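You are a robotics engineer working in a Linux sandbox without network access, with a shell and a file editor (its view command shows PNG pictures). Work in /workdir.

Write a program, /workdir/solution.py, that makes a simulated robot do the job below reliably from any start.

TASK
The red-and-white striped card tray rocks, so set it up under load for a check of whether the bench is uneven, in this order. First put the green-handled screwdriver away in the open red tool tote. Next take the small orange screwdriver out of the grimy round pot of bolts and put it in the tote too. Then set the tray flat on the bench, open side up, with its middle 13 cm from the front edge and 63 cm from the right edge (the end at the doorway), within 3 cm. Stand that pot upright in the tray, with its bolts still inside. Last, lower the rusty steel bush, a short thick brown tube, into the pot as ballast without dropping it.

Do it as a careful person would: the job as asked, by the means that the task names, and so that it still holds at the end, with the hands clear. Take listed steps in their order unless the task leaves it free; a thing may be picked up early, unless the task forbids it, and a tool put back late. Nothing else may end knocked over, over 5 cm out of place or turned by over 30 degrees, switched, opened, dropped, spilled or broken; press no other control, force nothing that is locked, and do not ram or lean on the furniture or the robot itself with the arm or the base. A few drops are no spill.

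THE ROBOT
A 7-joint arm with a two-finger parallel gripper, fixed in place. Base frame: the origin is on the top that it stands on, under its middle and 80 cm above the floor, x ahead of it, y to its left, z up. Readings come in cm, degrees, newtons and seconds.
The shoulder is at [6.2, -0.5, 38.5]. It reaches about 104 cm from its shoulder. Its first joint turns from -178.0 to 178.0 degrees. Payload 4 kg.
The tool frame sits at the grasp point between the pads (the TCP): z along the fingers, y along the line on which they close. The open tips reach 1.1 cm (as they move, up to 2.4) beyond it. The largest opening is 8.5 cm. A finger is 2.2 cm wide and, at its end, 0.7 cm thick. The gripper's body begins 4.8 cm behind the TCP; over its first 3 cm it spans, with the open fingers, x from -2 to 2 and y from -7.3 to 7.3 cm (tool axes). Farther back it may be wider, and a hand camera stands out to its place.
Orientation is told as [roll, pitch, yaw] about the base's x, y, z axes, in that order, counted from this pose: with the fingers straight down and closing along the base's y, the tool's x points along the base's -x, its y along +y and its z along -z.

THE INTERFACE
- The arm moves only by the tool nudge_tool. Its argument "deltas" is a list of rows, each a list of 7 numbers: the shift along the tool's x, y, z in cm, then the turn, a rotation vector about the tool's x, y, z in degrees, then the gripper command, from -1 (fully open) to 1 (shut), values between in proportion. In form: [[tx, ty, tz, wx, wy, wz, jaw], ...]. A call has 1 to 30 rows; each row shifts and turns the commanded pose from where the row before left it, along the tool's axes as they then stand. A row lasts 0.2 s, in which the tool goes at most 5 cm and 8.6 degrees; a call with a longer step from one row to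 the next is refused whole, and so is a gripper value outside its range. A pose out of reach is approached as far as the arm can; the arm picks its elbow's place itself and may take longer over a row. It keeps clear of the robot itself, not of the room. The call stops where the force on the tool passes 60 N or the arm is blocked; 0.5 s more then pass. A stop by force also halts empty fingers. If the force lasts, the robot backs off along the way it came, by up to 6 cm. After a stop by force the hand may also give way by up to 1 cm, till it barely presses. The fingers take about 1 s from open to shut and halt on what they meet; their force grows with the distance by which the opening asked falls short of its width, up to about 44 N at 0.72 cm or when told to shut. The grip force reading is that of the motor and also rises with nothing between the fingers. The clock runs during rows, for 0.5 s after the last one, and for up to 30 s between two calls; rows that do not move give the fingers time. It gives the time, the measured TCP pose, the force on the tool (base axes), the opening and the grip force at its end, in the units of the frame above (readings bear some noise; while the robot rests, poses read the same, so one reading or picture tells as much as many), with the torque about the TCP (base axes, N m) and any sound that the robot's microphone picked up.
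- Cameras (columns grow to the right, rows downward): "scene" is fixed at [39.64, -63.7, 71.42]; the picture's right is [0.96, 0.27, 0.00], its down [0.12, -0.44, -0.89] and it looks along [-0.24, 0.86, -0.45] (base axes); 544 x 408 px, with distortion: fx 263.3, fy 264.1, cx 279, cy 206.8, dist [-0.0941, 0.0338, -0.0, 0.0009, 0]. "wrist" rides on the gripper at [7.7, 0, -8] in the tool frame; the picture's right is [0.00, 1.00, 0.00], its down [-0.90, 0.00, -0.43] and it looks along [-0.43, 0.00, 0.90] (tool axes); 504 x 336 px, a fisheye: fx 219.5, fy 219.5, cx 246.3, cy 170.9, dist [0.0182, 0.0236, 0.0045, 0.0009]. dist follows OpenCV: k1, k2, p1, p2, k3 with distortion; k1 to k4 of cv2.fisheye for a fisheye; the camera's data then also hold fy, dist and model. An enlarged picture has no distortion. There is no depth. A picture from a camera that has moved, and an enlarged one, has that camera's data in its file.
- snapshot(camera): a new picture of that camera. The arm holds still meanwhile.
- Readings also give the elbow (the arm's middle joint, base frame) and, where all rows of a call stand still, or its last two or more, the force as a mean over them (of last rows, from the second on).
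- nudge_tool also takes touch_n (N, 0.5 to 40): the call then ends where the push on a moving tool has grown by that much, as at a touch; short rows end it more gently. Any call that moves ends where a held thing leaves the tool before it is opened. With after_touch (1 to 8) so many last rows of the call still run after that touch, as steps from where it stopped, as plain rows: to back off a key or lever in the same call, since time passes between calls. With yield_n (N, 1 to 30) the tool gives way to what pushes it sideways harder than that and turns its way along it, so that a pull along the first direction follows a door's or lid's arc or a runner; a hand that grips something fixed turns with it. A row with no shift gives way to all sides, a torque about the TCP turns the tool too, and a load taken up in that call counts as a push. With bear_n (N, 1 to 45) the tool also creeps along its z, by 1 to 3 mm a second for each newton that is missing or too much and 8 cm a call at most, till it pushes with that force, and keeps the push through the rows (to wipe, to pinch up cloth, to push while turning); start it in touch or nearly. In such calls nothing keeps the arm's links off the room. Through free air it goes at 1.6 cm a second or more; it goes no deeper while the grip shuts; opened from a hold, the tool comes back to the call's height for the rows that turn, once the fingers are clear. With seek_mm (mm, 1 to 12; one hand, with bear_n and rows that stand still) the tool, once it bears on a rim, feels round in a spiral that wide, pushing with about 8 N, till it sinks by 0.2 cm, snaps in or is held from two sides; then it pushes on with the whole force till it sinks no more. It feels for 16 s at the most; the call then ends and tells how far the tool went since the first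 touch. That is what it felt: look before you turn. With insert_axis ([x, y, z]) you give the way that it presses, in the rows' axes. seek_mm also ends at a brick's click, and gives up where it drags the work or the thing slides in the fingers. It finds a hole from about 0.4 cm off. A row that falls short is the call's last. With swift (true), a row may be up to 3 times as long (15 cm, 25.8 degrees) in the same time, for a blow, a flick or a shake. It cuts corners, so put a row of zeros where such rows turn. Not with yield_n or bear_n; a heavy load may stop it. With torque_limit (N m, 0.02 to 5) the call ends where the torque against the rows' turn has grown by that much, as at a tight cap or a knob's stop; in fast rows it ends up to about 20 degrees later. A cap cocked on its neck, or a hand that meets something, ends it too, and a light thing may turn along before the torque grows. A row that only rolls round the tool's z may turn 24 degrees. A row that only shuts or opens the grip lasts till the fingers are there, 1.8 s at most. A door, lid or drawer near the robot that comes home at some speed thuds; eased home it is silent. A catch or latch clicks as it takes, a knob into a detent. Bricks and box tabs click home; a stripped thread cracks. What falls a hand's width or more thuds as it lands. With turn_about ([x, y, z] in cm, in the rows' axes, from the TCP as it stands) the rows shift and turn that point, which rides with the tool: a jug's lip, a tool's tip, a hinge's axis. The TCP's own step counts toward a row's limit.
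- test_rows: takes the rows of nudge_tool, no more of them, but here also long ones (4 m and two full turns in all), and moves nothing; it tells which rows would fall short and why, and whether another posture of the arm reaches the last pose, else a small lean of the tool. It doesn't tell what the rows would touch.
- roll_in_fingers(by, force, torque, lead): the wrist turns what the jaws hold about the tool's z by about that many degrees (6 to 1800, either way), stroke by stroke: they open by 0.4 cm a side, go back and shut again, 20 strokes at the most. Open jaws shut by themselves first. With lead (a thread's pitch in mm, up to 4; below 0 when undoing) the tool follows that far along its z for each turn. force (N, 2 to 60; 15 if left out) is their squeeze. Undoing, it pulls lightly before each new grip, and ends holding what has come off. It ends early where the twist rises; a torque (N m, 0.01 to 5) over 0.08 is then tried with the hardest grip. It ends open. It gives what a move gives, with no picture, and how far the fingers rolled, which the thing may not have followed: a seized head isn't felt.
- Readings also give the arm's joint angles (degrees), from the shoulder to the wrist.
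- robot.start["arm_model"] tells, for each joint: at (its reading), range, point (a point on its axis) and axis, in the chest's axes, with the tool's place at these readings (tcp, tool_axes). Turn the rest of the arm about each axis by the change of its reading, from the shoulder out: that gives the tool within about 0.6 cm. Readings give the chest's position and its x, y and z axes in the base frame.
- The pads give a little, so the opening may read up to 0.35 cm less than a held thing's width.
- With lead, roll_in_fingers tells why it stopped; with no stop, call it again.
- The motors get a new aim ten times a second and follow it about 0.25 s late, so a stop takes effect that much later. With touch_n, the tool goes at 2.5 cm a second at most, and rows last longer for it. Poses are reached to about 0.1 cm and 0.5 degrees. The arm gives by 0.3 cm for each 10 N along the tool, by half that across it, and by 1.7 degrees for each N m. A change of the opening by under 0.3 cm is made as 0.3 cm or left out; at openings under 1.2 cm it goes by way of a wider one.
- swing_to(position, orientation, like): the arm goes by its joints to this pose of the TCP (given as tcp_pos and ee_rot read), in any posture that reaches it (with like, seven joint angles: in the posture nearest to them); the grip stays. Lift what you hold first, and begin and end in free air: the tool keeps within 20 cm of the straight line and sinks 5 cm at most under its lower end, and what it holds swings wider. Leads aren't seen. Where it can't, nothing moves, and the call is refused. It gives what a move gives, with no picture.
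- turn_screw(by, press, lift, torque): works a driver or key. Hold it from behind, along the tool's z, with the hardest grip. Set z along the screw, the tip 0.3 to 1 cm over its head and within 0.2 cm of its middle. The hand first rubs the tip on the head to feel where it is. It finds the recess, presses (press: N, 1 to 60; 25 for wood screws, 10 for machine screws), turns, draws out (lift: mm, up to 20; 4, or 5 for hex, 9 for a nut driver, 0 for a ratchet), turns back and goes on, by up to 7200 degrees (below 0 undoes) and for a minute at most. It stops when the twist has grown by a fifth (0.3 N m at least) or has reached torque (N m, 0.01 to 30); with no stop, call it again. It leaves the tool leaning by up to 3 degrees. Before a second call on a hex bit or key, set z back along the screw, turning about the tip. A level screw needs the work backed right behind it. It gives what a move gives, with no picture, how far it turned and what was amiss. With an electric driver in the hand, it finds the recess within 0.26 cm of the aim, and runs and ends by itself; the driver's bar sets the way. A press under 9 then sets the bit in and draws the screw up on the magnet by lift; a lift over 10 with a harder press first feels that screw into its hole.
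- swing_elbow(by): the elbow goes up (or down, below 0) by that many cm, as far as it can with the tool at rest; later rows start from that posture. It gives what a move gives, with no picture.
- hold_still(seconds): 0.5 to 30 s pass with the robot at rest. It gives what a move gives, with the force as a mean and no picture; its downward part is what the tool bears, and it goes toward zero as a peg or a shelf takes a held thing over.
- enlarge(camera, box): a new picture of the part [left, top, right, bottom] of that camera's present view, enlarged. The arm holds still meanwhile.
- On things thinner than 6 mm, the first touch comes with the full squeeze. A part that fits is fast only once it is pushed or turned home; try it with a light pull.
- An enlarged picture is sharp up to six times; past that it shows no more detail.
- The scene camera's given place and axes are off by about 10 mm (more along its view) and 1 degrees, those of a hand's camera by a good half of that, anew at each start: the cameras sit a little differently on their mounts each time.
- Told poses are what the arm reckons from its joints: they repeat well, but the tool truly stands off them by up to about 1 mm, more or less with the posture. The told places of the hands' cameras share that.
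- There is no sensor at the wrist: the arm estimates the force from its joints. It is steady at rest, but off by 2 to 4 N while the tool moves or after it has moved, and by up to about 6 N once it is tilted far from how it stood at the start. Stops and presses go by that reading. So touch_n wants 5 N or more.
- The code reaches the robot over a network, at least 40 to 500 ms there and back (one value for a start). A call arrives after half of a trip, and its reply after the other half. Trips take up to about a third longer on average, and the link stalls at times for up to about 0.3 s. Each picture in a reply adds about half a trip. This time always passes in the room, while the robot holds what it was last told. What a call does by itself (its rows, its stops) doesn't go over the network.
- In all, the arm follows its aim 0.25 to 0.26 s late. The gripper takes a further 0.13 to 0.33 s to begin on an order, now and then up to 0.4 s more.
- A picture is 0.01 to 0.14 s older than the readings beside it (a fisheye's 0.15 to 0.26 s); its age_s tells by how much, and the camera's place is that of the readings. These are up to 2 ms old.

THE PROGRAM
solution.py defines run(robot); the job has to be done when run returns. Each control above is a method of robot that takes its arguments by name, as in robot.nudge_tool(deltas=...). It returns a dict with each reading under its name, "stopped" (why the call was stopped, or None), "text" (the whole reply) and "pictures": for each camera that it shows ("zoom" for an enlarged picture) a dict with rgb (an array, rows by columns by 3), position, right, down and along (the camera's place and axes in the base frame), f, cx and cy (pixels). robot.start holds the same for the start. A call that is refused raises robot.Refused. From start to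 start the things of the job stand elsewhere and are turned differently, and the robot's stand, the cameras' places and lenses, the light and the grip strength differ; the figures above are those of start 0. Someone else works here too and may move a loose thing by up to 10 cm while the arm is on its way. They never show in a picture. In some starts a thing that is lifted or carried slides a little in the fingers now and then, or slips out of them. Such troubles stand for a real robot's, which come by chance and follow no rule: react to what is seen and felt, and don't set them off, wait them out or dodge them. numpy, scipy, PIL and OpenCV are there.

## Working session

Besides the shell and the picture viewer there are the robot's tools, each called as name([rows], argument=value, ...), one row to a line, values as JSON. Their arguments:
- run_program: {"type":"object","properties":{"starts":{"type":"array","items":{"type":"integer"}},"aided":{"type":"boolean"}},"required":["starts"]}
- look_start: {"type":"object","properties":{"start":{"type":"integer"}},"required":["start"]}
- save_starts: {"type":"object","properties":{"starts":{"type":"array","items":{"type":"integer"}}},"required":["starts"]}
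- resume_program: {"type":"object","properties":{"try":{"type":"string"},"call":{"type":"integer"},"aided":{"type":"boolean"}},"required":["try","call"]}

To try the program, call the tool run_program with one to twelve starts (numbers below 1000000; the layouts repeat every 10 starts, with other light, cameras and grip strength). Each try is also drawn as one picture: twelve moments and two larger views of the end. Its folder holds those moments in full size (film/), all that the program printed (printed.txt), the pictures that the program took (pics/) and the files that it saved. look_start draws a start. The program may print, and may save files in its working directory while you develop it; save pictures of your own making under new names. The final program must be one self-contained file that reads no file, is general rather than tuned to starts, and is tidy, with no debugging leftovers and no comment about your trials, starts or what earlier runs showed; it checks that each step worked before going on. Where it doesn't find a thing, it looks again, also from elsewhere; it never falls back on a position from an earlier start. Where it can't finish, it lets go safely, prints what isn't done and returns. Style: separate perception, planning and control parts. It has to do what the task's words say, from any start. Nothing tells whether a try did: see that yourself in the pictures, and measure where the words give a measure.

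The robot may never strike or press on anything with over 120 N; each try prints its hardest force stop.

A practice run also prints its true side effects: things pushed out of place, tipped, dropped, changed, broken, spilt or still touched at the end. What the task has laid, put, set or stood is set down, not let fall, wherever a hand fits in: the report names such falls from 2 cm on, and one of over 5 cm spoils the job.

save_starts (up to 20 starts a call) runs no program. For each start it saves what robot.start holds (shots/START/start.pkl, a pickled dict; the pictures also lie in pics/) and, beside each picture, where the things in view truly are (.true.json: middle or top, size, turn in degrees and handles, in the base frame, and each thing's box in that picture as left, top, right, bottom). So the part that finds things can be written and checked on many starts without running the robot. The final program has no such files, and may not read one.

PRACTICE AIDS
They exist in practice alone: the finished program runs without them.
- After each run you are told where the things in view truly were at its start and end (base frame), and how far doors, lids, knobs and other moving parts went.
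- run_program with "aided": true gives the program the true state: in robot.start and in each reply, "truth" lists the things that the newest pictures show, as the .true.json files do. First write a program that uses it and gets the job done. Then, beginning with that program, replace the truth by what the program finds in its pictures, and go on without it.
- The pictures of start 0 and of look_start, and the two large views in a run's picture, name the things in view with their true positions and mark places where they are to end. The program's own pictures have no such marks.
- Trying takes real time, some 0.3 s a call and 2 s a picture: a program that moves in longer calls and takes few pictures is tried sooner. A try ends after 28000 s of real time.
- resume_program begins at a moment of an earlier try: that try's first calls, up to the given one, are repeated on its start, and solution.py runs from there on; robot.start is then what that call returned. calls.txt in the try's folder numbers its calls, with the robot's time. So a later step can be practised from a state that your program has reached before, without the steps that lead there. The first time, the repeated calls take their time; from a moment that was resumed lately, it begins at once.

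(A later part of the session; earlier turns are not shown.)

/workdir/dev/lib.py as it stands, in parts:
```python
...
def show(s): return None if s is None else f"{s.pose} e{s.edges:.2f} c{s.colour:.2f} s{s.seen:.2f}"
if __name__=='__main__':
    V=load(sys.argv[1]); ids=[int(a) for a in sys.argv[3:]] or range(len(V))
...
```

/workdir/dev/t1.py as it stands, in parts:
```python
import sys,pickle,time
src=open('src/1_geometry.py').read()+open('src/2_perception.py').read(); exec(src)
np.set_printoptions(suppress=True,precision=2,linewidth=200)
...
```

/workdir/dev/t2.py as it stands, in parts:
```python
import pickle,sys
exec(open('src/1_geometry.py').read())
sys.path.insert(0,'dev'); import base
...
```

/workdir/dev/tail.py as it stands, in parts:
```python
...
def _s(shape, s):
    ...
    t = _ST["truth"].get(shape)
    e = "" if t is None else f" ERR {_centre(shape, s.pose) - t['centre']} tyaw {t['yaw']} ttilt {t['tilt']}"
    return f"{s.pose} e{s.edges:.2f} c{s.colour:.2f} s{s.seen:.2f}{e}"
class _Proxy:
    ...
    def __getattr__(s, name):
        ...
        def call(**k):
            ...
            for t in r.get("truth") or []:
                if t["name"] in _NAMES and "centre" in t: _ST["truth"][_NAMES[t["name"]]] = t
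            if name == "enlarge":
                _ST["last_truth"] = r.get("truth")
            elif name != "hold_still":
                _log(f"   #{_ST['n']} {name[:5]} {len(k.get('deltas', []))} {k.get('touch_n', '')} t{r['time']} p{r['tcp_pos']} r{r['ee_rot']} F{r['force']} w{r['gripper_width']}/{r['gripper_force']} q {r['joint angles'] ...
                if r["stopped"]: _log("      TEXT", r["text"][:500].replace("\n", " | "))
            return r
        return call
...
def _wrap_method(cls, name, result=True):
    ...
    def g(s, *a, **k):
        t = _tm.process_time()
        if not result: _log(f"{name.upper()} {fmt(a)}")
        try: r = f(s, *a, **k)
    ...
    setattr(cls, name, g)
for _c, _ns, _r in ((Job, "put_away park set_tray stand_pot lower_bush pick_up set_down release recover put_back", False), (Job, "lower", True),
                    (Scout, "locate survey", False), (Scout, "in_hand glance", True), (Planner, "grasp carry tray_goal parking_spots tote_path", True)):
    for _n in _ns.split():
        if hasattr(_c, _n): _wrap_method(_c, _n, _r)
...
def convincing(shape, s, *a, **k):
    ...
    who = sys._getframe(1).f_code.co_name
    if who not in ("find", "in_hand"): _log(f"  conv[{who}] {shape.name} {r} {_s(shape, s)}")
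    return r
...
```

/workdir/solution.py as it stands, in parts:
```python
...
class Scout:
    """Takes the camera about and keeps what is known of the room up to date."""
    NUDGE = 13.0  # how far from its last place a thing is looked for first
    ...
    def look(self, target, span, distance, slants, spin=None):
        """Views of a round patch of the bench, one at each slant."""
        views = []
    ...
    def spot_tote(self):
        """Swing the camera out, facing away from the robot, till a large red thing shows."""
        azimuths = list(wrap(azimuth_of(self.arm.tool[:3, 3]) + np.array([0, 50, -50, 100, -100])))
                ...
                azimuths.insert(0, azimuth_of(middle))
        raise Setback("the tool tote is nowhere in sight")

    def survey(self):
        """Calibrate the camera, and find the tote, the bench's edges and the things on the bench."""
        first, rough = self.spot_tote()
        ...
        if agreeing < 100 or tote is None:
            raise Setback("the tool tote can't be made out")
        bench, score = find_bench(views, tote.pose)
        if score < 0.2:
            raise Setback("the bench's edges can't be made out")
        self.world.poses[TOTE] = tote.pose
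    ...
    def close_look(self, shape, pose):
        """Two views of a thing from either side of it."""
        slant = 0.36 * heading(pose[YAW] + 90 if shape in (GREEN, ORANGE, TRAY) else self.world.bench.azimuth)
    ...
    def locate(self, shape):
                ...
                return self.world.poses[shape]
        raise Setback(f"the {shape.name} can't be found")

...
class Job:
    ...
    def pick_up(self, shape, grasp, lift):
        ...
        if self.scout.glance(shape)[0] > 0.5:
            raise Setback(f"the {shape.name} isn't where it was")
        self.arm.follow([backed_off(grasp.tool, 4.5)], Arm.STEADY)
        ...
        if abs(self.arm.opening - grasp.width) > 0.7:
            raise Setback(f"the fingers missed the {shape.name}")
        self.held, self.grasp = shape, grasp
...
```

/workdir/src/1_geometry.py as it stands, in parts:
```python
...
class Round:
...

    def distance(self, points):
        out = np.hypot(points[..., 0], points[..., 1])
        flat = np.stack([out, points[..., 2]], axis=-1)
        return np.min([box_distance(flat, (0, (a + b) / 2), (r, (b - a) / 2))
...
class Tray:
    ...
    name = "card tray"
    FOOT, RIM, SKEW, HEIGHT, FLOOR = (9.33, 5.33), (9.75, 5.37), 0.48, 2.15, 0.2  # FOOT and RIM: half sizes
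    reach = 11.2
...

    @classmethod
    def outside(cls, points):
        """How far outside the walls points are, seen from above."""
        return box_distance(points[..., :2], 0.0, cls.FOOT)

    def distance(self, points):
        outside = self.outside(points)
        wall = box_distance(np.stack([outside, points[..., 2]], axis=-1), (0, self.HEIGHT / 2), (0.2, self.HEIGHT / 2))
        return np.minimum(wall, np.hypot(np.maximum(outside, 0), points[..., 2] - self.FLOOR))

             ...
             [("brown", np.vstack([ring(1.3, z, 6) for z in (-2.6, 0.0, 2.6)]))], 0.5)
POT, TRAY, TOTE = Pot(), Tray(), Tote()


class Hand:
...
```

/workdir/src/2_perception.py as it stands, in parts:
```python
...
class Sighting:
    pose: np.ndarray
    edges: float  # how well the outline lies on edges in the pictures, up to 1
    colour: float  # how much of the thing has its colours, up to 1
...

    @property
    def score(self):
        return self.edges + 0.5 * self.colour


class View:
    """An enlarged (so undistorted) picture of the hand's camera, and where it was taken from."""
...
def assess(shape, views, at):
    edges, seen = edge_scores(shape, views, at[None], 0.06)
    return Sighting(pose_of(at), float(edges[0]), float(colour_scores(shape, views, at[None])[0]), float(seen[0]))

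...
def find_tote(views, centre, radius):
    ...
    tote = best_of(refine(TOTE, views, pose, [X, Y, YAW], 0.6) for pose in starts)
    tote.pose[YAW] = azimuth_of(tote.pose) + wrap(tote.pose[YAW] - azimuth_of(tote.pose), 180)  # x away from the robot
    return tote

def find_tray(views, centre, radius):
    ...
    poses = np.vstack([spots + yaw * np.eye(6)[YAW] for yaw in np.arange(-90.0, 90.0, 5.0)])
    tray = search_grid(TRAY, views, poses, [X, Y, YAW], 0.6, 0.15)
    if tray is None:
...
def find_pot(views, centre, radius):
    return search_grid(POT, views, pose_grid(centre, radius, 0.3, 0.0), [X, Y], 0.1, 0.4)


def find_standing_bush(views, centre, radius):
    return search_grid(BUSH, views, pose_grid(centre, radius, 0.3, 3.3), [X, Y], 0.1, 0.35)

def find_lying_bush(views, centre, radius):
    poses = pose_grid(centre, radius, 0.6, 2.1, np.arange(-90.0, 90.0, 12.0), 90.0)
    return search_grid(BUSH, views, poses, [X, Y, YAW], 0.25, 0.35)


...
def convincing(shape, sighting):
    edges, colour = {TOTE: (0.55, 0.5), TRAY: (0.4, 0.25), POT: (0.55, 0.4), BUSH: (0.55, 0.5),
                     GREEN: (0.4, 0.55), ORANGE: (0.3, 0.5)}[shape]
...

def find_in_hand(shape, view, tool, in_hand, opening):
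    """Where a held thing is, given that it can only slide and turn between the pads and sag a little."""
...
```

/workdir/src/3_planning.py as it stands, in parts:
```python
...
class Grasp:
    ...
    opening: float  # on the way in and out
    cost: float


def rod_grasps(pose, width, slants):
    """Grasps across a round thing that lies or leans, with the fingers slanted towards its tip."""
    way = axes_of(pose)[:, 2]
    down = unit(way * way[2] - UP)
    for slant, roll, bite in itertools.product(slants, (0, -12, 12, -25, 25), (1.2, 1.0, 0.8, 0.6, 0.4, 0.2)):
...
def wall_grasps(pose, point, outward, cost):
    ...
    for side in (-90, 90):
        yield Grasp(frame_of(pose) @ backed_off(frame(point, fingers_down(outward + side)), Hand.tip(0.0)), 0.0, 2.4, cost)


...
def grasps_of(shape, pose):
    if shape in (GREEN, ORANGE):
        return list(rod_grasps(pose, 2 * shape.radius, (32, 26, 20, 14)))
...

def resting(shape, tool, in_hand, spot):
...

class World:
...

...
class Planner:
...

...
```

View /workdir/view/a.png

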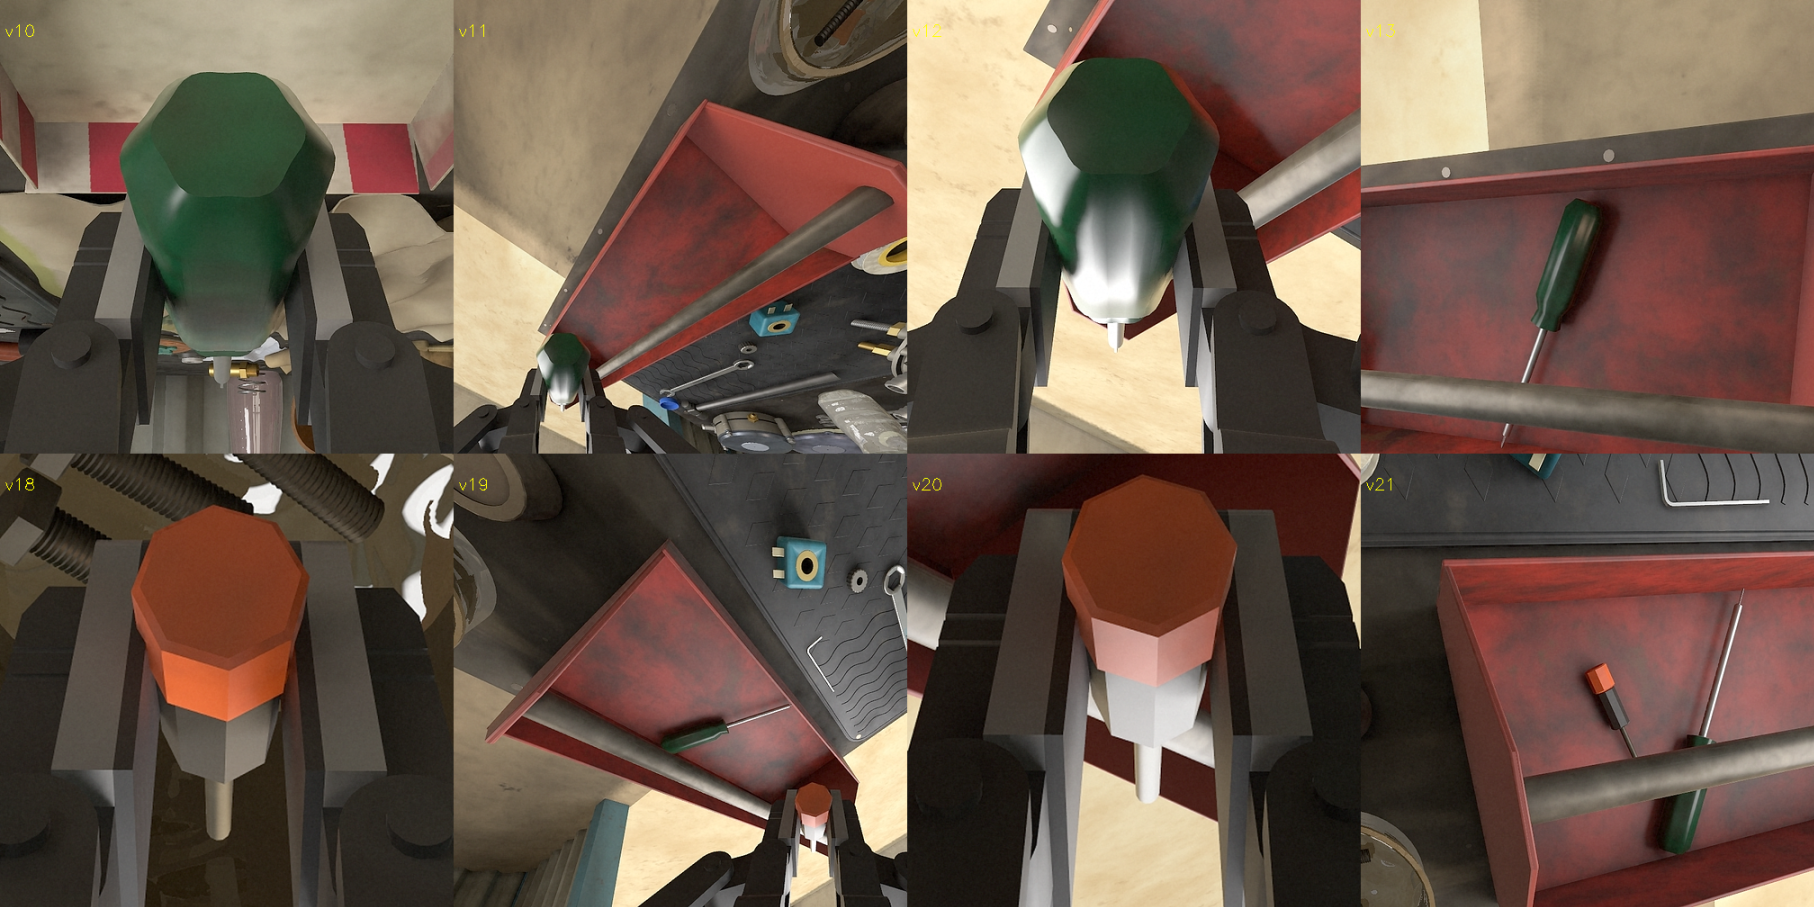

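```bash
cd /workdir; mkdir -p dev/old; cp -r src dev/old/src_a; python3 - <<'EOF'
import re
def sub(path, old, new, count=1):
    s=open(path).read(); assert s.count(old)>=1, (path, old); open(path,'w').write(s.replace(old,new,count))
G,P,L,C='src/1_geometry.py','src/2_perception.py','src/3_planning.py','src/4_control.py'
sub(G,"(9.33, 5.33), (9.75, 5.37), 0.48, 2.15, 0.2 ","(9.33, 5.33), (9.75, 5.37), 0.48, 2.15, 0.4 ")
sub(G,'''    def distance(self, points):
        flat = np.stack([np.hypot(points[..., 0], points[..., 1]), points[..., 2]], axis=-1)
        wall''','''    @classmethod
    def holds(cls, pot, pose):
        """Whether a thing at a pose is down inside the pot."""
        x, y, z = to_local(pot, pose[:3])
        return bool(np.hypot(x, y) < cls.RADIUS - 1.0 and z < cls.HEIGHT - 0.6)

    def distance(self, points):
        flat = np.stack([np.hypot(points[..., 0], points[..., 1]), points[..., 2]], axis=-1)
        wall''')
sub(G,'''    def distance(self, points):
        outside = self.outside(points)''','''    @classmethod
    def holds(cls, tray, pose):
        """Whether a thing at a pose has its middle within the walls."""
        return bool(cls.outside(to_local(tray, pose[:3])) < 0)

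    def distance(self, points):
        outside = self.outside(points)''')
sub(G,"POT, TRAY, TOTE = Pot(), Tray(), Tote()\n","POT, TRAY, TOTE = Pot(), Tray(), Tote()\nSCREWDRIVERS = (GREEN, ORANGE)\n")

sub(P,"    pose: np.ndarray\n    edges","    at: np.ndarray  # the thing's frame\n    edges")
sub(P,'''    @property
    def score(self):''','''    @property
    def pose(self):
        return pose_of(self.at)

    @property
    def score(self):''')
sub(P,"Sighting(pose_of(at), float","Sighting(at, float")
sub(P,'''    tote.pose[YAW] = azimuth_of(tote.pose) + wrap(tote.pose[YAW] - azimuth_of(tote.pose), 180)  # x away from the robot
''','''    if tote.at[:3, 0] @ tote.at[:3, 3] < 0:
        tote.at[:3, :2] *= -1  # its x is to point away from the robot
''')
sub(P,"search_grid(TRAY, views, poses, [X, Y, YAW], 0.6, 0.15)","search_grid(TRAY, views, poses, [X, Y, YAW], 0.6, 0.1)")
sub(P,'''    return search_grid(POT, views, pose_grid(centre, radius, 0.3, 0.0), [X, Y], 0.1, 0.4)
''','''    """Find the rim at about its usual height, then how it really lies."""
    def from_rim(poses):
        return frame_of(poses) @ frame(-Pot.HEIGHT * UP, np.eye(3))

    poses = np.vstack([pose_grid(centre, radius, 0.35, z) for z in (0.2, 1.2)])
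    poses = with_colour(POT, views, poses, 0.35)
    starts = peaks(poses, match_scores(POT, views, frame_of(poses), 0.25), 4, 1.5) if len(poses) else []
    return best_of(refine(POT, views, start + Pot.HEIGHT * np.eye(6)[Z], [X, Y, Z, PITCH, ROLL], 0.25, from_rim)
                   for start in starts)
''')
sub(P,"pose_grid(centre, radius, 0.3, 3.3), [X, Y], 0.1, 0.35)","pose_grid(centre, radius, 0.3, 3.4), [X, Y, Z], 0.1, 0.25)")
sub(P,'''    return search_grid(BUSH, views, poses, [X, Y, YAW], 0.25, 0.35)
''','''    return search_grid(BUSH, views, poses, [X, Y, Z, YAW, PITCH], 0.25, 0.25)


def find_bush_in_pot(views, pot):
    """On the bolts the bush may stand, lean or lie; None where it isn't there."""
    poses = np.vstack([pose_grid(pot, 3.0, 0.5, pot[Z] + z, np.arange(0.0, 360.0, 15 / np.sin(np.radians(pitch))), pitch)
                       for pitch in np.arange(8.0, 90.0, 15.0) for z in (2.8, 3.7, 4.6)])
    sighting = search_grid(BUSH, views, poses, [X, Y, Z, YAW, PITCH], 0.25, 0.25)
    return sighting if convincing(BUSH, sighting) else None
''')
sub(P,'''{TOTE: (0.55, 0.5), TRAY: (0.4, 0.25), POT: (0.55, 0.4), BUSH: (0.55, 0.5),''','''{TOTE: (0.55, 0.5), TRAY: (0.45, 0.15), POT: (0.55, 0.4), BUSH: (0.52, 0.3),''')
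sub(P,'''def find_in_hand(''','''def find_again(shape, view, pose, radius):
    """Where one view shows a thing that is still at a pose, or has been pushed along the bench from it."""
    if shape in (TOTE, TRAY):
        free, blur, shifts = [X, Y, YAW], 0.6, pose_grid((0, 0), radius, 1.0, 0.0, np.arange(-30.0, 31.0, 5.0))
    else:
        free, blur, shifts = [X, Y], 0.25, pose_grid((0, 0), radius, 0.5, 0.0)
    stayed, moved = refine(shape, [view], pose, free, 0.1), search_grid(shape, [view], pose + shifts, free, blur, 0.1)
    return moved if moved is not None and moved.score > stayed.score + 0.08 else stayed


def find_in_hand(''')

s=open(L).read()
s=s.replace('''    cost: float

''','''    cost: float

    def fits(self, opening):
        """Whether fingers that have shut to this opening hold what they were meant to."""
        return 0.4 * self.width < opening < self.width + 0.7

''',1)
s=s.replace('''        yield Grasp(frame_of(pose) @ backed_off(frame(point, fingers_down(outward + side)), Hand.tip(0.0)), 0.0, 2.4, cost)
''','''        tips = frame_of(pose) @ frame(point, fingers_down(outward + side))
        yield Grasp(backed_off(tips, Hand.tip(0.0)), 0.3, 2.4, cost)
''')
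s=s.replace("    if shape in (GREEN, ORANGE):\n        return list(rod","    if shape in SCREWDRIVERS:\n        return list(rod")
a,b=s.index("def resting("),s.index("class World")
s=s[:a]+'''def resting(shape, at, spot):
    """A thing's frame, turned as little as can be, when it rests level on a spot."""
    level = UP if at[2, 2] > 0.7 else unit(at[:3, 2] * (1, 1, 0))
    at = frame(spot, aligning(at[:3, 2], level) @ at[:3, :3])
    return shifted(at, (spot[2] - carried(at, shape.surface())[:, 2].min()) * UP)


'''+s[b:]
s=s.replace('''    def gap(self, frames''','''    def inside(self, thing, holder):
        return thing in self.poses and holder in self.poses and holder.holds(self.poses[holder], self.poses[thing])

    def gap(self, frames''')
s=s.replace('''        self.kinematics, self.world = kinematics, world
''','''        self.kinematics, self.world = kinematics, world
        self.failed = []  # tool poses of grasps that came to nothing
''')
s=s.replace('''            if cost < best[0]:
                further, plan = onward(grasp)
''','''            if cost < best[0]:
                cost += sum(2.0 for tool in self.failed if np.less(separation(tool, grasp.tool), (1.5, 8.0)).all())
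                further, plan = onward(grasp)
''')
a,b=s.index("    def transfer("),s.index("    def tray_goal(")
s=s[:a]+'''    def transfer(self, shape, spot, turns):
        """A grasp, and the frame in which the thing is to rest on a spot, turned by one of the turns."""
        start = frame_of(self.world.poses[shape])
        goals = [resting(shape, frame(spot, turn(UP, angle) @ start[:3, :3]), spot) for angle in turns]

        def onward(grasp):
            best = (np.inf, None)
            for angle, goal in zip(turns, goals):
                tool, cost = goal @ np.linalg.inv(start) @ grasp.tool, abs(angle) / 30
                if cost < best[0] and abs(self.kinematics.spin(tool) - self.kinematics.spin(grasp.tool)) < 180:
                    cost += self.strain(tool, grasp.width + 1.5, (shape,))
                    best = min(best, (cost, goal), key=lambda option: option[0])
            return best
        return self.grasp(shape, onward)

    def carry(self, shape, in_hand, start, goal, room):
        """Level legs that keep a held thing low, with so much room under it, and end above the goal."""
        distance, angle = separation(start, goal)
        line = between(start, goal, np.linspace(0, 1, 2 + int(distance + angle / 8)))
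        load, hand = carried(in_hand, shape.surface()), Hand.points(3.0)
        undersides = carried(line, load)[..., 2].min(axis=1)
        height, needed = max(room, undersides[0]), []
        for tool, underside in zip(line, undersides):
            while height < 30:
                lifted = shifted(tool, (height - underside) * UP)
                if (self.world.gap(shifted(lifted, (0.3 - room) * UP), load, (shape,)) > 0.3
                        and self.world.gap(lifted, hand, (shape,)) > 0.25):
                    break
                height += 0.3
            needed.append(height)
        legs, first = [], 0
        while first < len(line) - 1:
            height = max(needed[first:first + (4 if first == 0 else 12)])
            last = len(line) - 1 if height == needed[-1] else np.searchsorted(needed, height, "right") - 3
            legs.append([shifted(line[i], (height - undersides[i]) * UP) for i in (first, (first + last) // 2, last)])
            first = last
        return legs

    def tray_entry(self, seated, tool):
        """The pot only just fits: frames that dip one edge into the tray, draw it to the wall and level it there."""
        side = heading(self.world.poses[TRAY][YAW] + 90)
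        side *= 1 if side @ (seated - tool)[:3, 3] > 0 else -1  # away from the hand, the way that the pot sags
        pivot = np.r_[seated[:2, 3], Tray.HEIGHT] + POT.radius * side
        lean, level = turn(np.cross(UP, side), 10), shifted(seated, 0.8 * UP)
        dipped = frame(pivot - lean @ pivot, lean) @ level
        return [shifted(dipped, 2.0 * UP - 1.2 * side), shifted(dipped, -1.2 * side),
                *(shifted(at, 0.7 * side) for at in (dipped, level, seated))]

'''+s[b:]
s=s.replace("movable = [shape for shape in (BUSH, POT) if shape in self.world.poses]","movable = [shape for shape in (BUSH, POT) if not self.world.inside(shape, TRAY)]")
open(L,'w').write(s)

s=open(C).read()
s=s.replace('''    def rows(self''','''    def call(self, control, **arguments):
        try:
            return getattr(self.robot, control)(**arguments)
        except self.robot.Refused as refusal:
            raise Setback(f"{control} was refused ({refusal})") from refusal

    def rows(self''')
s=s.replace('self.robot.nudge_tool(deltas','self.call("nudge_tool", deltas').replace('self.robot.swing_to(','self.call("swing_to", ').replace('self.robot.swing_elbow(','self.call("swing_elbow", ').replace('self.robot.hold_still(','self.call("hold_still", ').replace('self.arm.robot.enlarge(','self.arm.call("enlarge", ')
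s=s.replace("contextlib.suppress(self.robot.Refused)","contextlib.suppress(Setback)").replace("12 < abs(drift)","22 < abs(drift)")
open(C,'w').write(s)
EOF
cat > src/5_job.py <<'EOF'
# =====================================================================================
# THE JOB: look, plan, act and check, step by step
# =====================================================================================

class Scout:
    """Takes the camera about and keeps what is known of the room up to date."""
    NUDGE = 13.0  # how far from its last place a thing is looked for first

    def __init__(self, arm, planner):
        self.arm, self.planner, self.world, self.camera = arm, planner, planner.world, Camera(arm)

    def travel(self, tool):
        self.arm.follow(self.planner.route(self.arm.tool, tool), Arm.BRISK)
        self.arm.right_elbow()

    def look(self, target, span, distance, slants, spin=None):
        """Views of a round patch of the bench, one at each slant."""
        views = []
        for slant in slants:
            wound = np.clip(self.planner.kinematics.spin(self.arm.tool), -90, 90) if spin is None else spin
            self.travel(self.planner.viewpoint(target, distance, slant, wound))
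            views.append(self.camera.shoot(target + ring(span, 0, 12)))
        return views

    def spot_tote(self):
        """Swing the camera out, facing away from the robot, till a large red thing shows."""
        azimuths = list(wrap(azimuth_of(self.arm.tool[:3, 3]) + np.array([0, 50, -50, 100, -100])))
        for _ in range(7):
            azimuth = azimuths.pop(0) if azimuths else 0.0
            tool = frame(60 * heading(azimuth) + 45 * UP, turn(heading(azimuth - 90), 25) @ fingers_down(azimuth))
            self.arm.swing(tool, self.planner.kinematics.joints(tool)[0])
            view = self.camera.shoot(65 * heading(azimuth) + ring(55, 0, 12))
            middle, area = red_patch(view)
            if area > 400 and abs(wrap(azimuth_of(middle) - azimuth)) < 20:
                return view, middle * (1, 1, 0)
            if area > 100:
                azimuths.insert(0, azimuth_of(middle))
        raise Setback("the tool tote is nowhere in sight")

    def survey(self):
        """Calibrate the camera, and find the tote, the bench's edges and the things on the bench."""
        first, rough = self.spot_tote()
        along, across = heading(azimuth_of(rough)), heading(azimuth_of(rough) + 90)
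        strip = self.look(50 * along, 30, 46, [-0.25 * across], 100)
        strip += self.look(44 * along, 30, 48, [0.1 * along], 0)
        strip += self.look(50 * along, 30, 46, [0.25 * across], -100)
        views = [first, *strip]
        for side in (1, -1):
            views += self.look(rough, 32, 52, [0.3 * side * across - 0.45 * along], -50 * side)
        self.camera.mount, agreeing = calibrate_mount(views)
        if agreeing < 100 or not self.note(TOTE, views, rough, 18):
            raise Setback("the tool tote can't be made out")
        bench, score = find_bench(views, self.world.poses[TOTE])
        if score < 0.2:
            raise Setback("the bench's edges can't be made out")
        self.world.set_bench(bench)
        for shape in (TRAY, POT, BUSH, GREEN, ORANGE):
            self.note(shape, strip, 48 * along, 36)

    def note(self, shape, views, centre, radius, seen=0.0):
        """Take down a thing's pose if the views show it, and that much of it, near a place. Tells whether they do."""
        sighting = find(shape, views, centre, radius)
        if sighting is None and shape is BUSH and POT in self.world.poses:
            sighting = find_bush_in_pot(views, self.world.poses[POT])
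        if sighting is None or sighting.seen < seen:
            return False
        self.world.poses[shape] = sighting.pose
        return True

    def close_look(self, shape, pose):
        """Two views of a thing from either side of it."""
        tote = self.world.poses[TOTE]
        if shape is not TOTE and Tote.holds(tote, pose):
            side = np.sign(to_local(tote, pose[:3])[1]) * heading(tote[YAW] + 90)
            return self.look(pose[:3], 13, 34, [out * side - 0.4 * heading(tote[YAW]) for out in (0.02, 0.45)])
        slant = 0.36 * heading(self.world.bench.azimuth if shape in (POT, BUSH) else pose[YAW] + 90)
        slant *= np.sign(slant @ (self.arm.tool[:3, 3] - pose[:3])) or 1
        middle = to_base(pose, 4 * UP) if shape is GREEN else pose[:3]
        span, distance = {TOTE: (32, 52), TRAY: (14, 28), GREEN: (14, 28)}.get(shape, (10, 28))
        return self.look(middle, span, distance, [slant, -slant])

    def inspect(self, shape):
        """Look closely for a thing at its last place, and again if it isn't quite there. Gives the views, or None."""
        for _ in range(3):
            expected = self.world.poses[shape]
            views = self.close_look(shape, expected)
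            if not self.note(shape, views, expected[:3], self.NUDGE):
                return None
            if np.linalg.norm(self.world.poses[shape][:3] - expected[:3]) < 3.5:
                break
        return views

    def search(self, shape, spot):
        """Look widely for a thing round a spot, then closely. Gives the close views, or None."""
        slant = 0.3 * heading(self.world.bench.azimuth + 90)
        found = self.note(shape, self.look(spot, 24, 42, [slant, -slant]), spot, 24)
        return self.inspect(shape) if found else None

    def seek(self, shape):
        """Close views of a thing that is near its last place, or None."""
        last = self.world.poses.get(shape)
        return None if last is None else self.inspect(shape) or self.search(shape, last[:3] * (1, 1, 0))

    def locate(self, shape):
        """Close views of a thing, wherever along the bench it is."""
        views = self.seek(shape)
        for front, right in itertools.product((12.0, 35.0), (62.0, 40.0, 84.0, 20.0)):
            views = views or self.search(shape, self.world.bench.point(right, front))
        if views is None:
            raise Setback(f"the {shape.name} can't be found")
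        return views

    def refresh(self, shapes):
        """Find each of some things afresh, in the views of the one before where these show all of it."""
        views = None
        for shape in shapes:
            last = self.world.poses.get(shape)
            if views is None or last is None or not self.note(shape, views, last[:3], 2.0, seen=0.9):
                views = self.locate(shape)

    def keep_track(self, views):
        """Follow the things that some views show to be gone from their places."""
        for shape in (TRAY, POT, BUSH):
            if shape in self.world.poses:
                there = assess(shape, views, frame_of(self.world.poses[shape]))
                if there.seen > 0.5 and there.edges < 0.45:
                    self.note(shape, views, there.pose[:3], self.NUDGE)

    def glance(self, shape, behind=None):
        """Find a thing again from where the hand is, leaving out what is hidden. Tells how far it has moved."""
        pose = self.world.poses[shape]
        outline = ring(shape.reach + 3, 0, 12) if shape in (TOTE, TRAY) else 1.3 * shape.surface()
        view = self.camera.shoot(to_base(pose, outline))
        if behind is not None:
            view.hide_behind(behind)
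        sighting = find_again(shape, view, pose, self.NUDGE if shape in (TOTE, TRAY) else 3.0)
        if not convincing(shape, sighting):
            raise Setback(f"the {shape.name} isn't where it was")
        self.world.poses[shape] = sighting.pose
        return np.linalg.norm(sighting.pose[:3] - pose[:3])

    def in_hand(self, shape, expected):
        """How the held thing sits in the hand."""
        tool = self.arm.tool
        view = self.camera.shoot(carried(tool @ expected, 1.2 * shape.surface()))
        sighting = find_in_hand(shape, view, tool, expected, self.arm.opening)
        return np.linalg.inv(tool) @ sighting.at if convincing(shape, sighting) else expected


class Handler:
    """Picks things up, carries them and sets them down, checking as it goes. Goals are frames of the thing."""

    def __init__(self, scout):
        self.scout, self.arm, self.planner, self.world = scout, scout.arm, scout.planner, scout.world
        self.held = self.grasp = self.origin = self.in_hand = None
        self.way_out = []  # tool poses that lead back to free air

    @property
    def at(self):
        return self.arm.tool @ self.in_hand

    def tool_for(self, at):
        return at @ np.linalg.inv(self.in_hand)

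    def thread(self, path, touch):
        """Feel the way through a tight place, and remember the way back."""
        for waypoint in path:
            self.way_out.append(self.arm.tool)
            self.arm.follow([waypoint], Arm.SLOW, touch)

    def withdraw(self):
        while self.way_out:
            self.arm.follow(self.way_out[-1:], Arm.SLOW, touch=15)
            self.way_out.pop()

    def take_hold(self, shape, grasp):
        self.grasp, self.in_hand = grasp, np.linalg.inv(grasp.tool) @ frame_of(self.world.poses[shape])
        self.scout.travel(backed_off(grasp.tool, Planner.APPROACH))
        self.arm.set_opening(grasp.opening)
        if self.scout.glance(shape) > 0.7:
            raise Setback(f"the {shape.name} has been moved")
        self.origin = frame_of(self.world.poses[shape])
        self.thread([self.tool_for(self.origin)], touch=10)
        self.arm.set_opening(0.0)
        if not grasp.fits(self.arm.opening):
            self.arm.set_opening(max(grasp.opening, self.arm.opening + 1.0))
            raise Setback(f"the fingers missed the {shape.name}")
        self.held, self.way_out = shape, []

    def pick_up(self, shape, grasp):
        self.take_hold(shape, grasp)
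        self.arm.follow([shifted(self.arm.tool, 1.2 * UP)], Arm.SLOW)

    def check_grip(self):
        """Make sure that the thing is still in the fingers; if not, it is to be looked for below them."""
        self.arm.settle()
        if not self.grasp.fits(self.arm.opening):
            shape, self.held = self.held, None
            self.world.poses[shape] = pose_of(resting(shape, self.at, self.at[:3, 3] * (1, 1, 0)))
            raise Setback(f"the {shape.name} slipped out of the fingers")

    def has_slid(self):
        """Check the hold, and tell whether it has changed. A screwdriver is seen end on, so its grip alone tells."""
        self.check_grip()
        if self.held in SCREWDRIVERS:
            return False
        before, self.in_hand = self.in_hand, self.scout.in_hand(self.held, self.in_hand)
        return np.greater(separation(before, self.in_hand), (0.6, 6.0)).any()

    def carry(self, goal):
        """Bring the held thing to above a goal, planning anew whenever it has slid in the fingers."""
        room = 4.0 if self.held in SCREWDRIVERS else 1.2
        for _ in range(6):
            for rise, *leg in self.planner.carry(self.held, self.in_hand, self.arm.tool, self.tool_for(goal), room):
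                self.arm.follow([rise], Arm.STEADY)
                if self.has_slid():
                    break
                for waypoint in leg:
                    self.arm.follow([waypoint], Arm.STEADY)
                    self.arm.right_elbow()
            else:
                if not self.has_slid():
                    return
        raise Setback(f"the {self.held.name} keeps sliding in the fingers")

    def glance(self, shape):
        return self.scout.glance(shape, carried(self.at, self.held.surface()))

    def lower(self, goal, creep):
        """Go down to a goal, creeping over the last of the way, till the thing rests. Tells how far short that is."""
        tool = self.tool_for(goal)
        self.way_out.append(self.arm.tool)
        if (self.arm.tool - tool)[2, 3] > creep:
            self.arm.feel_along([shifted(tool, creep * UP)], Arm.SLOW, touch=10)
        for _ in range(2):  # a touch that comes early is tried a second time
            self.arm.feel_along([shifted(tool, -0.5 * UP)], Arm.CREEP, touch=6)
            if (self.arm.tool - tool)[2, 3] < 0.5:
                break
        self.check_grip()
        return (self.arm.tool - tool)[2, 3]

    def let_go(self, gap=1.5, straight_back=True):
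        self.world.poses[self.held] = pose_of(self.at)
        self.held = self.grasp = None
        if straight_back:
            self.way_out = [backed_off(self.arm.tool, Planner.APPROACH)]
        self.arm.set_opening(self.arm.opening + gap)
        self.withdraw()
        self.arm.set_opening(Hand.MAX_OPENING)

    def set_down(self, goal, creep=0.8, allowed=0.8):
        """Set the thing down from above its goal, unless it meets something by more than is allowed too early."""
        self.arm.follow([self.tool_for(shifted(goal, (self.at - goal)[2, 3] * UP))], Arm.SLOW)
        if self.lower(goal, creep) > allowed:
            raise Setback(f"something is in the way of the {self.held.name}")
        self.let_go()

    def recover(self):
        """Get the hand back into free air, open, with what it held set down where it came from."""
        if self.grasp is not None:
            self.planner.failed.append(self.grasp.tool)
        for last_resort in (False, False, True):
            with contextlib.suppress(Setback):
                if self.held is not None:
                    self.check_grip()
                if last_resort and self.held is not None:
                    self.origin = resting(self.held, self.at, self.at[:3, 3] * (1, 1, 0))
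                else:
                    self.withdraw()
                    if self.held is not None:
                        self.carry(self.origin)
                if self.held is not None:
                    self.set_down(self.origin, allowed=np.inf)
                self.grasp = None
                return self.arm.set_opening(Hand.MAX_OPENING)


class Job:
    TRAY_FROM_RIGHT, TRAY_FROM_FRONT = 63.0, 13.0
    TURNS = (0, -30, 30, -60, 60, -90, 90)  # by which a round thing may be turned on its way
    STEPS = ("green screwdriver in the tote", "orange screwdriver in the tote", "tray at its place",
             "pot upright in the tray", "bush in the pot")
    MOVES, SETBACKS = 30, 6  # the most moves in all, and the most setbacks in a row

    def __init__(self, robot):
        self.world = World()
        self.planner = Planner(Kinematics(robot.start), self.world)
        self.scout = Scout(Arm(robot), self.planner)
        self.hand = Handler(self.scout)
        self.done = 0  # how many of the steps have been seen to be done
        self.laid_in_tote = set()

    # ---- what is to be so

    @property
    def target(self):
        return self.world.bench.point(self.TRAY_FROM_RIGHT, self.TRAY_FROM_FRONT)

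    def is_put_away(self, shape):
        """Look for a screwdriver. One that was felt to reach the tote's floor may be hidden under the bar."""
        views = self.scout.seek(shape) if shape in self.laid_in_tote else self.scout.locate(shape)
        if views is None:
            return True
        self.scout.keep_track(views)
        return self.world.inside(shape, TOTE)

    def tray_is_set(self):
        return np.linalg.norm(self.world.poses[TRAY][:3] - self.target) < 2.2

    def pot_is_seated(self):
        pot = self.world.poses[POT]
        return self.world.inside(POT, TRAY) and pot[Z] < Tray.FLOOR + 0.5 and tilt_of(pot) < 4.0

    # ---- the moves

    def put_away(self, shape):
        hand = self.hand
        self.laid_in_tote.discard(shape)
        hand.grasp = grasp = self.planner.grasp(shape)[0]
        in_hand = np.linalg.inv(grasp.tool) @ frame_of(self.world.poses[shape])
        path = self.planner.tote_entry(shape, in_hand, grasp.width + 1.0, grasp.tool)
        hand.pick_up(shape, grasp)
        hand.carry(path[1] @ in_hand)
        for _ in range(3):
            if hand.glance(TOTE) < 0.5:
                break
            path = self.planner.tote_entry(shape, in_hand, grasp.width + 1.0, path[0])
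            hand.carry(path[1] @ in_hand)
        hand.way_out = [path[0]]
        hand.thread([*path[1:-1], between(path[-2], path[-1], [0.8])[0]], touch=12)
        if hand.lower(path[-1] @ in_hand, np.inf) > 2.0:
            raise Setback(f"the {shape.name} didn't reach the tote's floor")
        self.laid_in_tote.add(shape)
        hand.let_go(1.0, straight_back=False)

    def move(self, shape, grasp, goal):
        self.hand.pick_up(shape, grasp)
        self.hand.carry(goal)
        self.hand.set_down(goal)

    def park(self, shape, tray_goal):
        """Set a thing aside that is in the tray's way."""
        for spot in self.planner.parking_spots(shape, tray_goal):
            try:
                plan = self.planner.transfer(shape, spot, self.TURNS)
            except Setback:
                continue
            return self.move(shape, *plan)
        raise Setback(f"there is no room to set the {shape.name} aside")

    def set_tray(self):
        goal, in_the_way = self.planner.tray_goal(self.target)
        if in_the_way:
            self.park(in_the_way[0], goal)
        elif self.world.inside(POT, TRAY) or self.world.inside(BUSH, TRAY):
            self.slide_tray(frame_of(goal))
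        else:
            self.move(TRAY, *self.planner.transfer(TRAY, goal[:3], [goal[YAW] - self.world.poses[TRAY][YAW]]))

    def slide_tray(self, goal):
        """A tray with a load in it is too heavy to lift by a wall, so it is drawn along the bench."""
        hand, load = self.hand, [shape for shape in (POT, BUSH) if self.world.inside(shape, TRAY)]
        hand.take_hold(TRAY, self.planner.grasp(TRAY)[0])
        hand.arm.feel_along([shifted(hand.tool_for(goal), 0.1 * UP)], Arm.SLOW, touch=30)
        for shape in load:
            self.world.poses[shape] = pose_of(hand.at @ np.linalg.inv(hand.origin) @ frame_of(self.world.poses[shape]))
        hand.let_go()

    def stand_pot(self):
        hand = self.hand
        if self.world.inside(BUSH, TRAY) and not self.world.inside(BUSH, POT):
            return self.park(BUSH, self.world.poses[TRAY])
        grasp, goal = self.planner.transfer(POT, self.world.poses[TRAY][:3] + Tray.FLOOR * UP, self.TURNS)
        hand.pick_up(POT, grasp)
        hand.carry(goal)
        if hand.glance(TRAY) > 2.0 or not self.tray_is_set():
            raise Setback("the card tray has been moved")
        goal[:2, 3] = self.world.poses[TRAY][:2]
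        *entry, seated = self.planner.tray_entry(goal, hand.arm.tool)
        hand.thread([hand.tool_for(at) for at in entry], touch=10)
        if hand.lower(seated, np.inf) > 0.7:
            raise Setback("the pot didn't reach the tray's floor")
        hand.let_go()

    def lower_bush(self):
        hand, pot = self.hand, self.world.poses[POT]
        grasp, goal = self.planner.transfer(BUSH, pot[:3] + Pot.FLOOR * UP, self.TURNS)
        hand.pick_up(BUSH, grasp)
        hand.carry(goal)
        if hand.glance(POT) > 1.0:
            raise Setback("the pot has been moved")
        goal[:2, 3] = self.world.poses[POT][:2]
        hand.set_down(goal, creep=2.6, allowed=3.5)  # it comes to rest on the bolts

    # ---- the order of things

    def next_move(self, look_for_tote):
        """Look at what matters now, and give the move that comes next; None when all is done."""
        if self.world.bench is None:
            return self.scout.survey
        for shape in SCREWDRIVERS[self.done:]:
            if look_for_tote:
                self.scout.locate(TOTE)
            if not self.is_put_away(shape):
                return functools.partial(self.put_away, shape)
            self.done, look_for_tote = self.done + 1, False
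        self.done = len(SCREWDRIVERS)
        self.scout.refresh((TRAY, POT, BUSH))
        for is_done, move in ((self.tray_is_set(), self.set_tray), (self.pot_is_seated(), self.stand_pot),
                              (self.world.inside(BUSH, POT), self.lower_bush)):
            if not is_done:
                return move
            self.done += 1
        return None

    def do(self):
        """Work till all steps are done or there is no way on. Gives the steps that are left."""
        setbacks = 0
        for _ in range(self.MOVES):
            try:
                move = self.next_move(look_for_tote=setbacks > 0)
                if move is None:
                    break
                move()
                setbacks = 0
            except Setback as setback:
                print(f"Setback: {setback}")
                self.hand.recover()
                setbacks += 1
                if setbacks == self.SETBACKS:
                    break
        return self.STEPS[self.done:]


def run(robot):
    left = Job(robot).do()
    print("Not done: " + "; ".join(left) if left else "The job is done.")
EOF
python3 - <<'EOF'
s=open('/workdir/dev/tail.py').read()
a,b=s.index("for _c, _ns, _r in"),s.index("    for _n in _ns.split()")
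s=s[:a]+'''for _c, _ns, _r in ((Job, "put_away park set_tray stand_pot lower_bush slide_tray", False), (Handler, "take_hold set_down let_go recover thread withdraw carry check_grip", False), (Handler, "lower", True),
                    (Scout, "locate survey search", False), (Scout, "in_hand glance", True), (Planner, "grasp tray_goal parking_spots tote_path", True)):
'''+s[b:]
s=s.replace('if not result: _log(f"{name.upper()} {fmt(a)}")','if not result and name not in ("withdraw", "check_grip", "thread"): _log(f"{name.upper()} {fmt(a)}")')
s=s.replace('if who not in ("find", "in_hand")','if who not in ("find", "in_hand", "glance")')
s=s.replace('if r["stopped"]: _log("      TEXT", r["text"][:500].replace("\\n", " | "))','if r["stopped"] and "as much as was asked" not in r["stopped"]: _log("      TEXT", r["stopped"])')
s=s.replace('r["stopped"] or "", r.get','(r["stopped"] or "")[:40], r.get')
# log truth moves
s=s.replace('''                if t["name"] in _NAMES and "centre" in t: _ST["truth"][_NAMES[t["name"]]] = t
''','''                if t["name"] in _NAMES and "centre" in t:
                    o = _ST["truth"].get(_NAMES[t["name"]])
                    if o and (np.abs(np.subtract(o["centre"], t["centre"])).max() > 0.25 or abs(o["tilt"] - t["tilt"]) > 1):
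                        _log(f"      truth {t['name']}: {o['centre']} -> {t['centre']} yaw {t['yaw']} tilt {t['tilt']}")
                    _ST["truth"][_NAMES[t["name"]]] = t
''')
s=s.replace("tyaw {t['yaw']} ttilt {t['tilt']}\"","tyaw {t['yaw']} ttilt {t['tilt']}/{tilt_of(s.pose):.0f}\"")
open('/workdir/dev/tail.py','w').write(s)
EOF
dev/build.sh
cat > dev/t4.py <<'EOF'
exec(open('/workdir/dev/lib.py').read().split("if __name__")[0])
V=load('008')
def rep(n,shape,s,v,t0):
    t=v.truth.get(shape)
    print(n,show(s), None if s is None or t is None else ('ERR',centre(shape,s.pose)-t['centre'],'tilt',round(tilt_of(s.pose),1),t['tilt']), '%.1fs'%(time.time()-t0))
for ids in ([2,3,4],[15,16],[23,24],[28,29],[30,31],[36,37],[38,39],[44,45]):
    vs=[V[i] for i in ids]; c=np.array(vs[-1].truth[POT]['centre']) if POT in vs[-1].truth else None
    if c is None: continue
    t0=time.time(); p=find_pot(vs,c,13); rep(f'{ids} pot',POT,p,vs[-1],t0)
    t0=time.time(); b=find_standing_bush(vs,c,16); rep(f'   standing',BUSH,b,vs[-1],t0)
    t0=time.time(); b=find_lying_bush(vs,c,16); rep(f'   lying',BUSH,b,vs[-1],t0)
    import builtins
    cv=convincing; convincing=lambda a,b: True
    t0=time.time(); b=find_bush_in_pot(vs,p.pose); rep(f'   in pot',BUSH,b,vs[-1],t0); convincing=cv
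    t0=time.time(); b=find_tray(vs,c,16); rep(f'   tray',TRAY,b,vs[-1],t0)
EOF
python3 dev/t4.py
```

```text
1838 solution.py
[2, 3, 4] pot [59.16 -4.89 -0.04  0.   -1.56  0.47] e0.86 c0.97 s1.00 ('ERR', array([ 0.07,  0.09, -0.04]), 'tilt', np.float64(1.6), 0) 2.0s
   standing [60.99  5.61  3.33  0.    0.    0.  ] e0.90 c0.65 s1.00 ('ERR', array([-0.01,  0.11,  0.03]), 'tilt', np.float64(0.0), 0) 0.7s
   lying [51.14 -9.83 -0.79 -0.23 90.07  0.  ] e0.41 c0.91 s1.00 ('ERR', array([ -9.86, -15.33,  -4.09]), 'tilt', np.float64(90.1), 0) 3.3s
   in pot [ 60.89  -4.13   2.02 151.95  21.32   0.  ] e0.31 c0.64 s1.00 ('ERR', array([-0.11, -9.63, -1.28]), 'tilt', np.float64(21.3), 0) 3.7s
   tray [ 41.46  -0.51   0.   -89.97   0.     0.  ] e0.79 c0.51 s1.00 ('ERR', array([-0.94,  0.09, -0.05]), 'tilt', np.float64(0.0), 0) 1.2s
[15, 16] pot [59.03 -4.84  0.12  0.   -0.68  0.37] e0.87 c0.96 s1.00 ('ERR', array([-0.01,  0.14,  0.12]), 'tilt', np.float64(0.8), 0) 1.6s
   standing [60.92  5.6   3.46  0.    0.    0.  ] e0.89 c0.53 s1.00 ('ERR', array([-0.08,  0.1 ,  0.16]), 'tilt', np.float64(0.0), 0) 0.4s
   lying [ 48.37 -13.94   0.54   1.31  86.48   0.  ] e0.34 c0.99 s1.00 ('ERR', array([-12.63, -19.44,  -2.76]), 'tilt', np.float64(86.5), 0) 1.8s
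   in pot [  60.71   -5.79    3.   -167.76   26.66    0.  ] e0.18 c0.64 s1.00 ('ERR', array([ -0.29, -11.29,  -0.3 ]), 'tilt', np.float64(26.7), 0) 1.8s
   tray [  52.53  -17.17    0.   -179.96    0.      0.  ] e0.38 c0.00 s0.62 ('ERR', array([ 10.13, -16.57,  -0.05]), 'tilt', np.float64(0.0), 0) 0.8s
[23, 24] pot [57.2  -4.5  -0.51  0.   12.08 -0.24] e0.49 c0.60 s0.37 ('ERR', array([-1.11,  0.52, -0.59]), 'tilt', np.float64(12.1), 0) 1.4s
   standing [56.8  -6.3   3.49  0.    0.    0.  ] e0.45 c0.52 s0.69 ('ERR', array([ -4.2 , -11.8 ,   0.19]), 'tilt', np.float64(0.0), 0) 0.4s
   lying [51.19 -8.8   1.98 -3.51 98.57  0.  ] e0.45 c0.86 s1.00 ('ERR', array([ -9.81, -14.3 ,  -1.32]), 'tilt', np.float64(98.6), 0) 1.9s
   in pot [ 56.53  -6.25   3.59 108.37  10.05   0.  ] e0.46 c0.66 s0.85 ('ERR', array([ -4.47, -11.75,   0.29]), 'tilt', np.float64(10.1), 0) 2.4s
   tray [  50.99  -15.89    0.   -179.96    0.      0.  ] e0.33 c0.37 s0.75 ('ERR', array([  8.59, -15.29,  -0.05]), 'tilt', np.float64(0.0), 0) 0.7s
[28, 29] pot [58.69 -5.02  0.08  0.    1.9  -1.15] e0.82 c0.92 s0.90 ('ERR', array([-0.2 ,  0.04,  0.08]), 'tilt', np.float64(2.2), 0) 1.2s
   standing [60.89  5.58  3.49  0.    0.    0.  ] e0.93 c0.56 s1.00 ('ERR', array([-0.11,  0.08,  0.19]), 'tilt', np.float64(0.0), 0) 0.4s
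   lying [ 51.48 -13.39   1.69   5.93  78.57   0.  ] e0.61 c0.67 s0.61 ('ERR', array([ -9.52, -18.89,  -1.61]), 'tilt', np.float64(78.6), 0) 1.6s
   in pot [ 57.49  -3.97   5.16 -27.08  81.61   0.  ] e0.25 c0.47 s1.00 ('ERR', array([-3.51, -9.47,  1.86]), 'tilt', np.float64(81.6), 0) 2.2s
   tray [46.7   1.44  0.   90.03  0.    0.  ] e0.80 c0.40 s1.00 ('ERR', array([ 0.  ,  0.04, -0.05]), 'tilt', np.float64(0.0), 0) 0.9s
[30, 31] pot [58.96 -4.83  0.11  0.   -0.1   0.78] e0.87 c1.00 s1.00 ('ERR', array([-0.04,  0.12,  0.11]), 'tilt', np.float64(0.8), 0) 1.3s
   standing [60.91  5.58  3.4   0.    0.    0.  ] e0.82 c0.50 s1.00 ('ERR', array([-0.09,  0.08,  0.1 ]), 'tilt', np.float64(0.0), 0) 0.5s
   lying [ 43.74 -11.6    1.25 -95.71  83.85   0.  ] e0.50 c0.76 s0.54 ('ERR', array([-17.26, -17.1 ,  -2.05]), 'tilt', np.float64(83.8), 0) 2.1s
   in pot [58.61 -6.84  2.48 33.48 18.83  0.  ] e0.25 c0.57 s1.00 ('ERR', array([ -2.39, -12.34,  -0.82]), 'tilt', np.float64(18.8), 0) 2.7s
   tray [ 45.18   1.42   0.   -89.48   0.     0.  ] e0.36 c0.40 s0.57 ('ERR', array([-1.52,  0.02, -0.05]), 'tilt', np.float64(0.0), 0) 0.8s
[36, 37] pot [47.41  1.09  1.02  0.   -5.69 -0.78] e0.79 c0.95 s1.00 ('ERR', array([-0.11,  0.03,  0.01]), 'tilt', np.float64(5.7), 8) 1.8s
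   standing [54.84 -5.92  3.48  0.    0.    0.  ] e0.25 c0.83 s1.00 ('ERR', array([ -6.16, -11.42,   0.18]), 'tilt', np.float64(0.0), 0) 0.7s
   lying [ 47.46 -10.5    2.1    1.17  88.1    0.  ] e0.61 c0.95 s0.54 ('ERR', array([-13.54, -16.  ,  -1.2 ]), 'tilt', np.float64(88.1), 0) 2.2s
   in pot [  48.9    -1.38    4.96 -149.01   83.73    0.  ] e0.29 c0.68 s1.00 ('ERR', array([-12.1 ,  -6.88,   1.66]), 'tilt', np.float64(83.7), 0) 2.5s
   tray [47.23  1.49  0.   90.45  0.    0.  ] e0.69 c0.26 s1.00 ('ERR', array([ 0.03,  0.09, -0.05]), 'tilt', np.float64(0.0), 0) 0.7s
[38, 39] pot [ 44.93  -1.49  -1.41  -0.    22.88 -18.92] e0.44 c1.00 s0.73 ('ERR', array([-1.05, -1.52, -2.84]), 'tilt', np.float64(29.4), 8) 1.3s
   standing [60.95  5.59  3.43  0.    0.    0.  ] e0.87 c0.63 s1.00 ('ERR', array([-0.05,  0.09,  0.13]), 'tilt', np.float64(0.0), 0) 0.3s
   lying [40.95  2.82 -1.49 85.32 88.1   0.  ] e0.55 c0.48 s0.67 ('ERR', array([-20.05,  -2.68,  -4.79]), 'tilt', np.float64(88.1), 0) 2.2s
   in pot [  47.37   -2.45    1.06 -179.19   61.04    0.  ] e0.50 c0.68 s0.71 ('ERR', array([-13.63,  -7.95,  -2.24]), 'tilt', np.float64(61.0), 0) 2.1s
   tray [47.22  1.46  0.   90.51  0.    0.  ] e0.85 c0.39 s0.87 ('ERR', array([ 0.02,  0.06, -0.05]), 'tilt', np.float64(0.0), 0) 0.9s
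[44, 45] pot [46.83  1.15  0.59  0.    0.1   0.47] e0.80 c0.79 s1.00 ('ERR', array([-0.07,  0.02,  0.19]), 'tilt', np.float64(0.5), 0) 1.4s
   standing [49.28  1.58  3.68  0.    0.    0.  ] e0.49 c0.68 s1.00 ('ERR', array([ 1.28, -0.12, -0.92]), 'tilt', np.float64(0.0), 29) 0.5s
   lying [46.99 16.12  2.04 -2.63 83.63  0.  ] e0.48 c0.85 s0.73 ('ERR', array([-1.01, 14.42, -2.56]), 'tilt', np.float64(83.6), 29) 2.1s
   in pot [48.56  1.7   4.76 -7.25 21.17  0.  ] e0.60 c0.71 s1.00 ('ERR', array([ 0.56, -0.  ,  0.16]), 'tilt', np.float64(21.2), 29) 2.5s
   tray [47.11  1.4   0.   90.55  0.    0.  ] e0.69 c0.20 s1.00 ('ERR', array([0.01, 0.  , 0.05]), 'tilt', np.float64(0.0), 0) 0.9s
```

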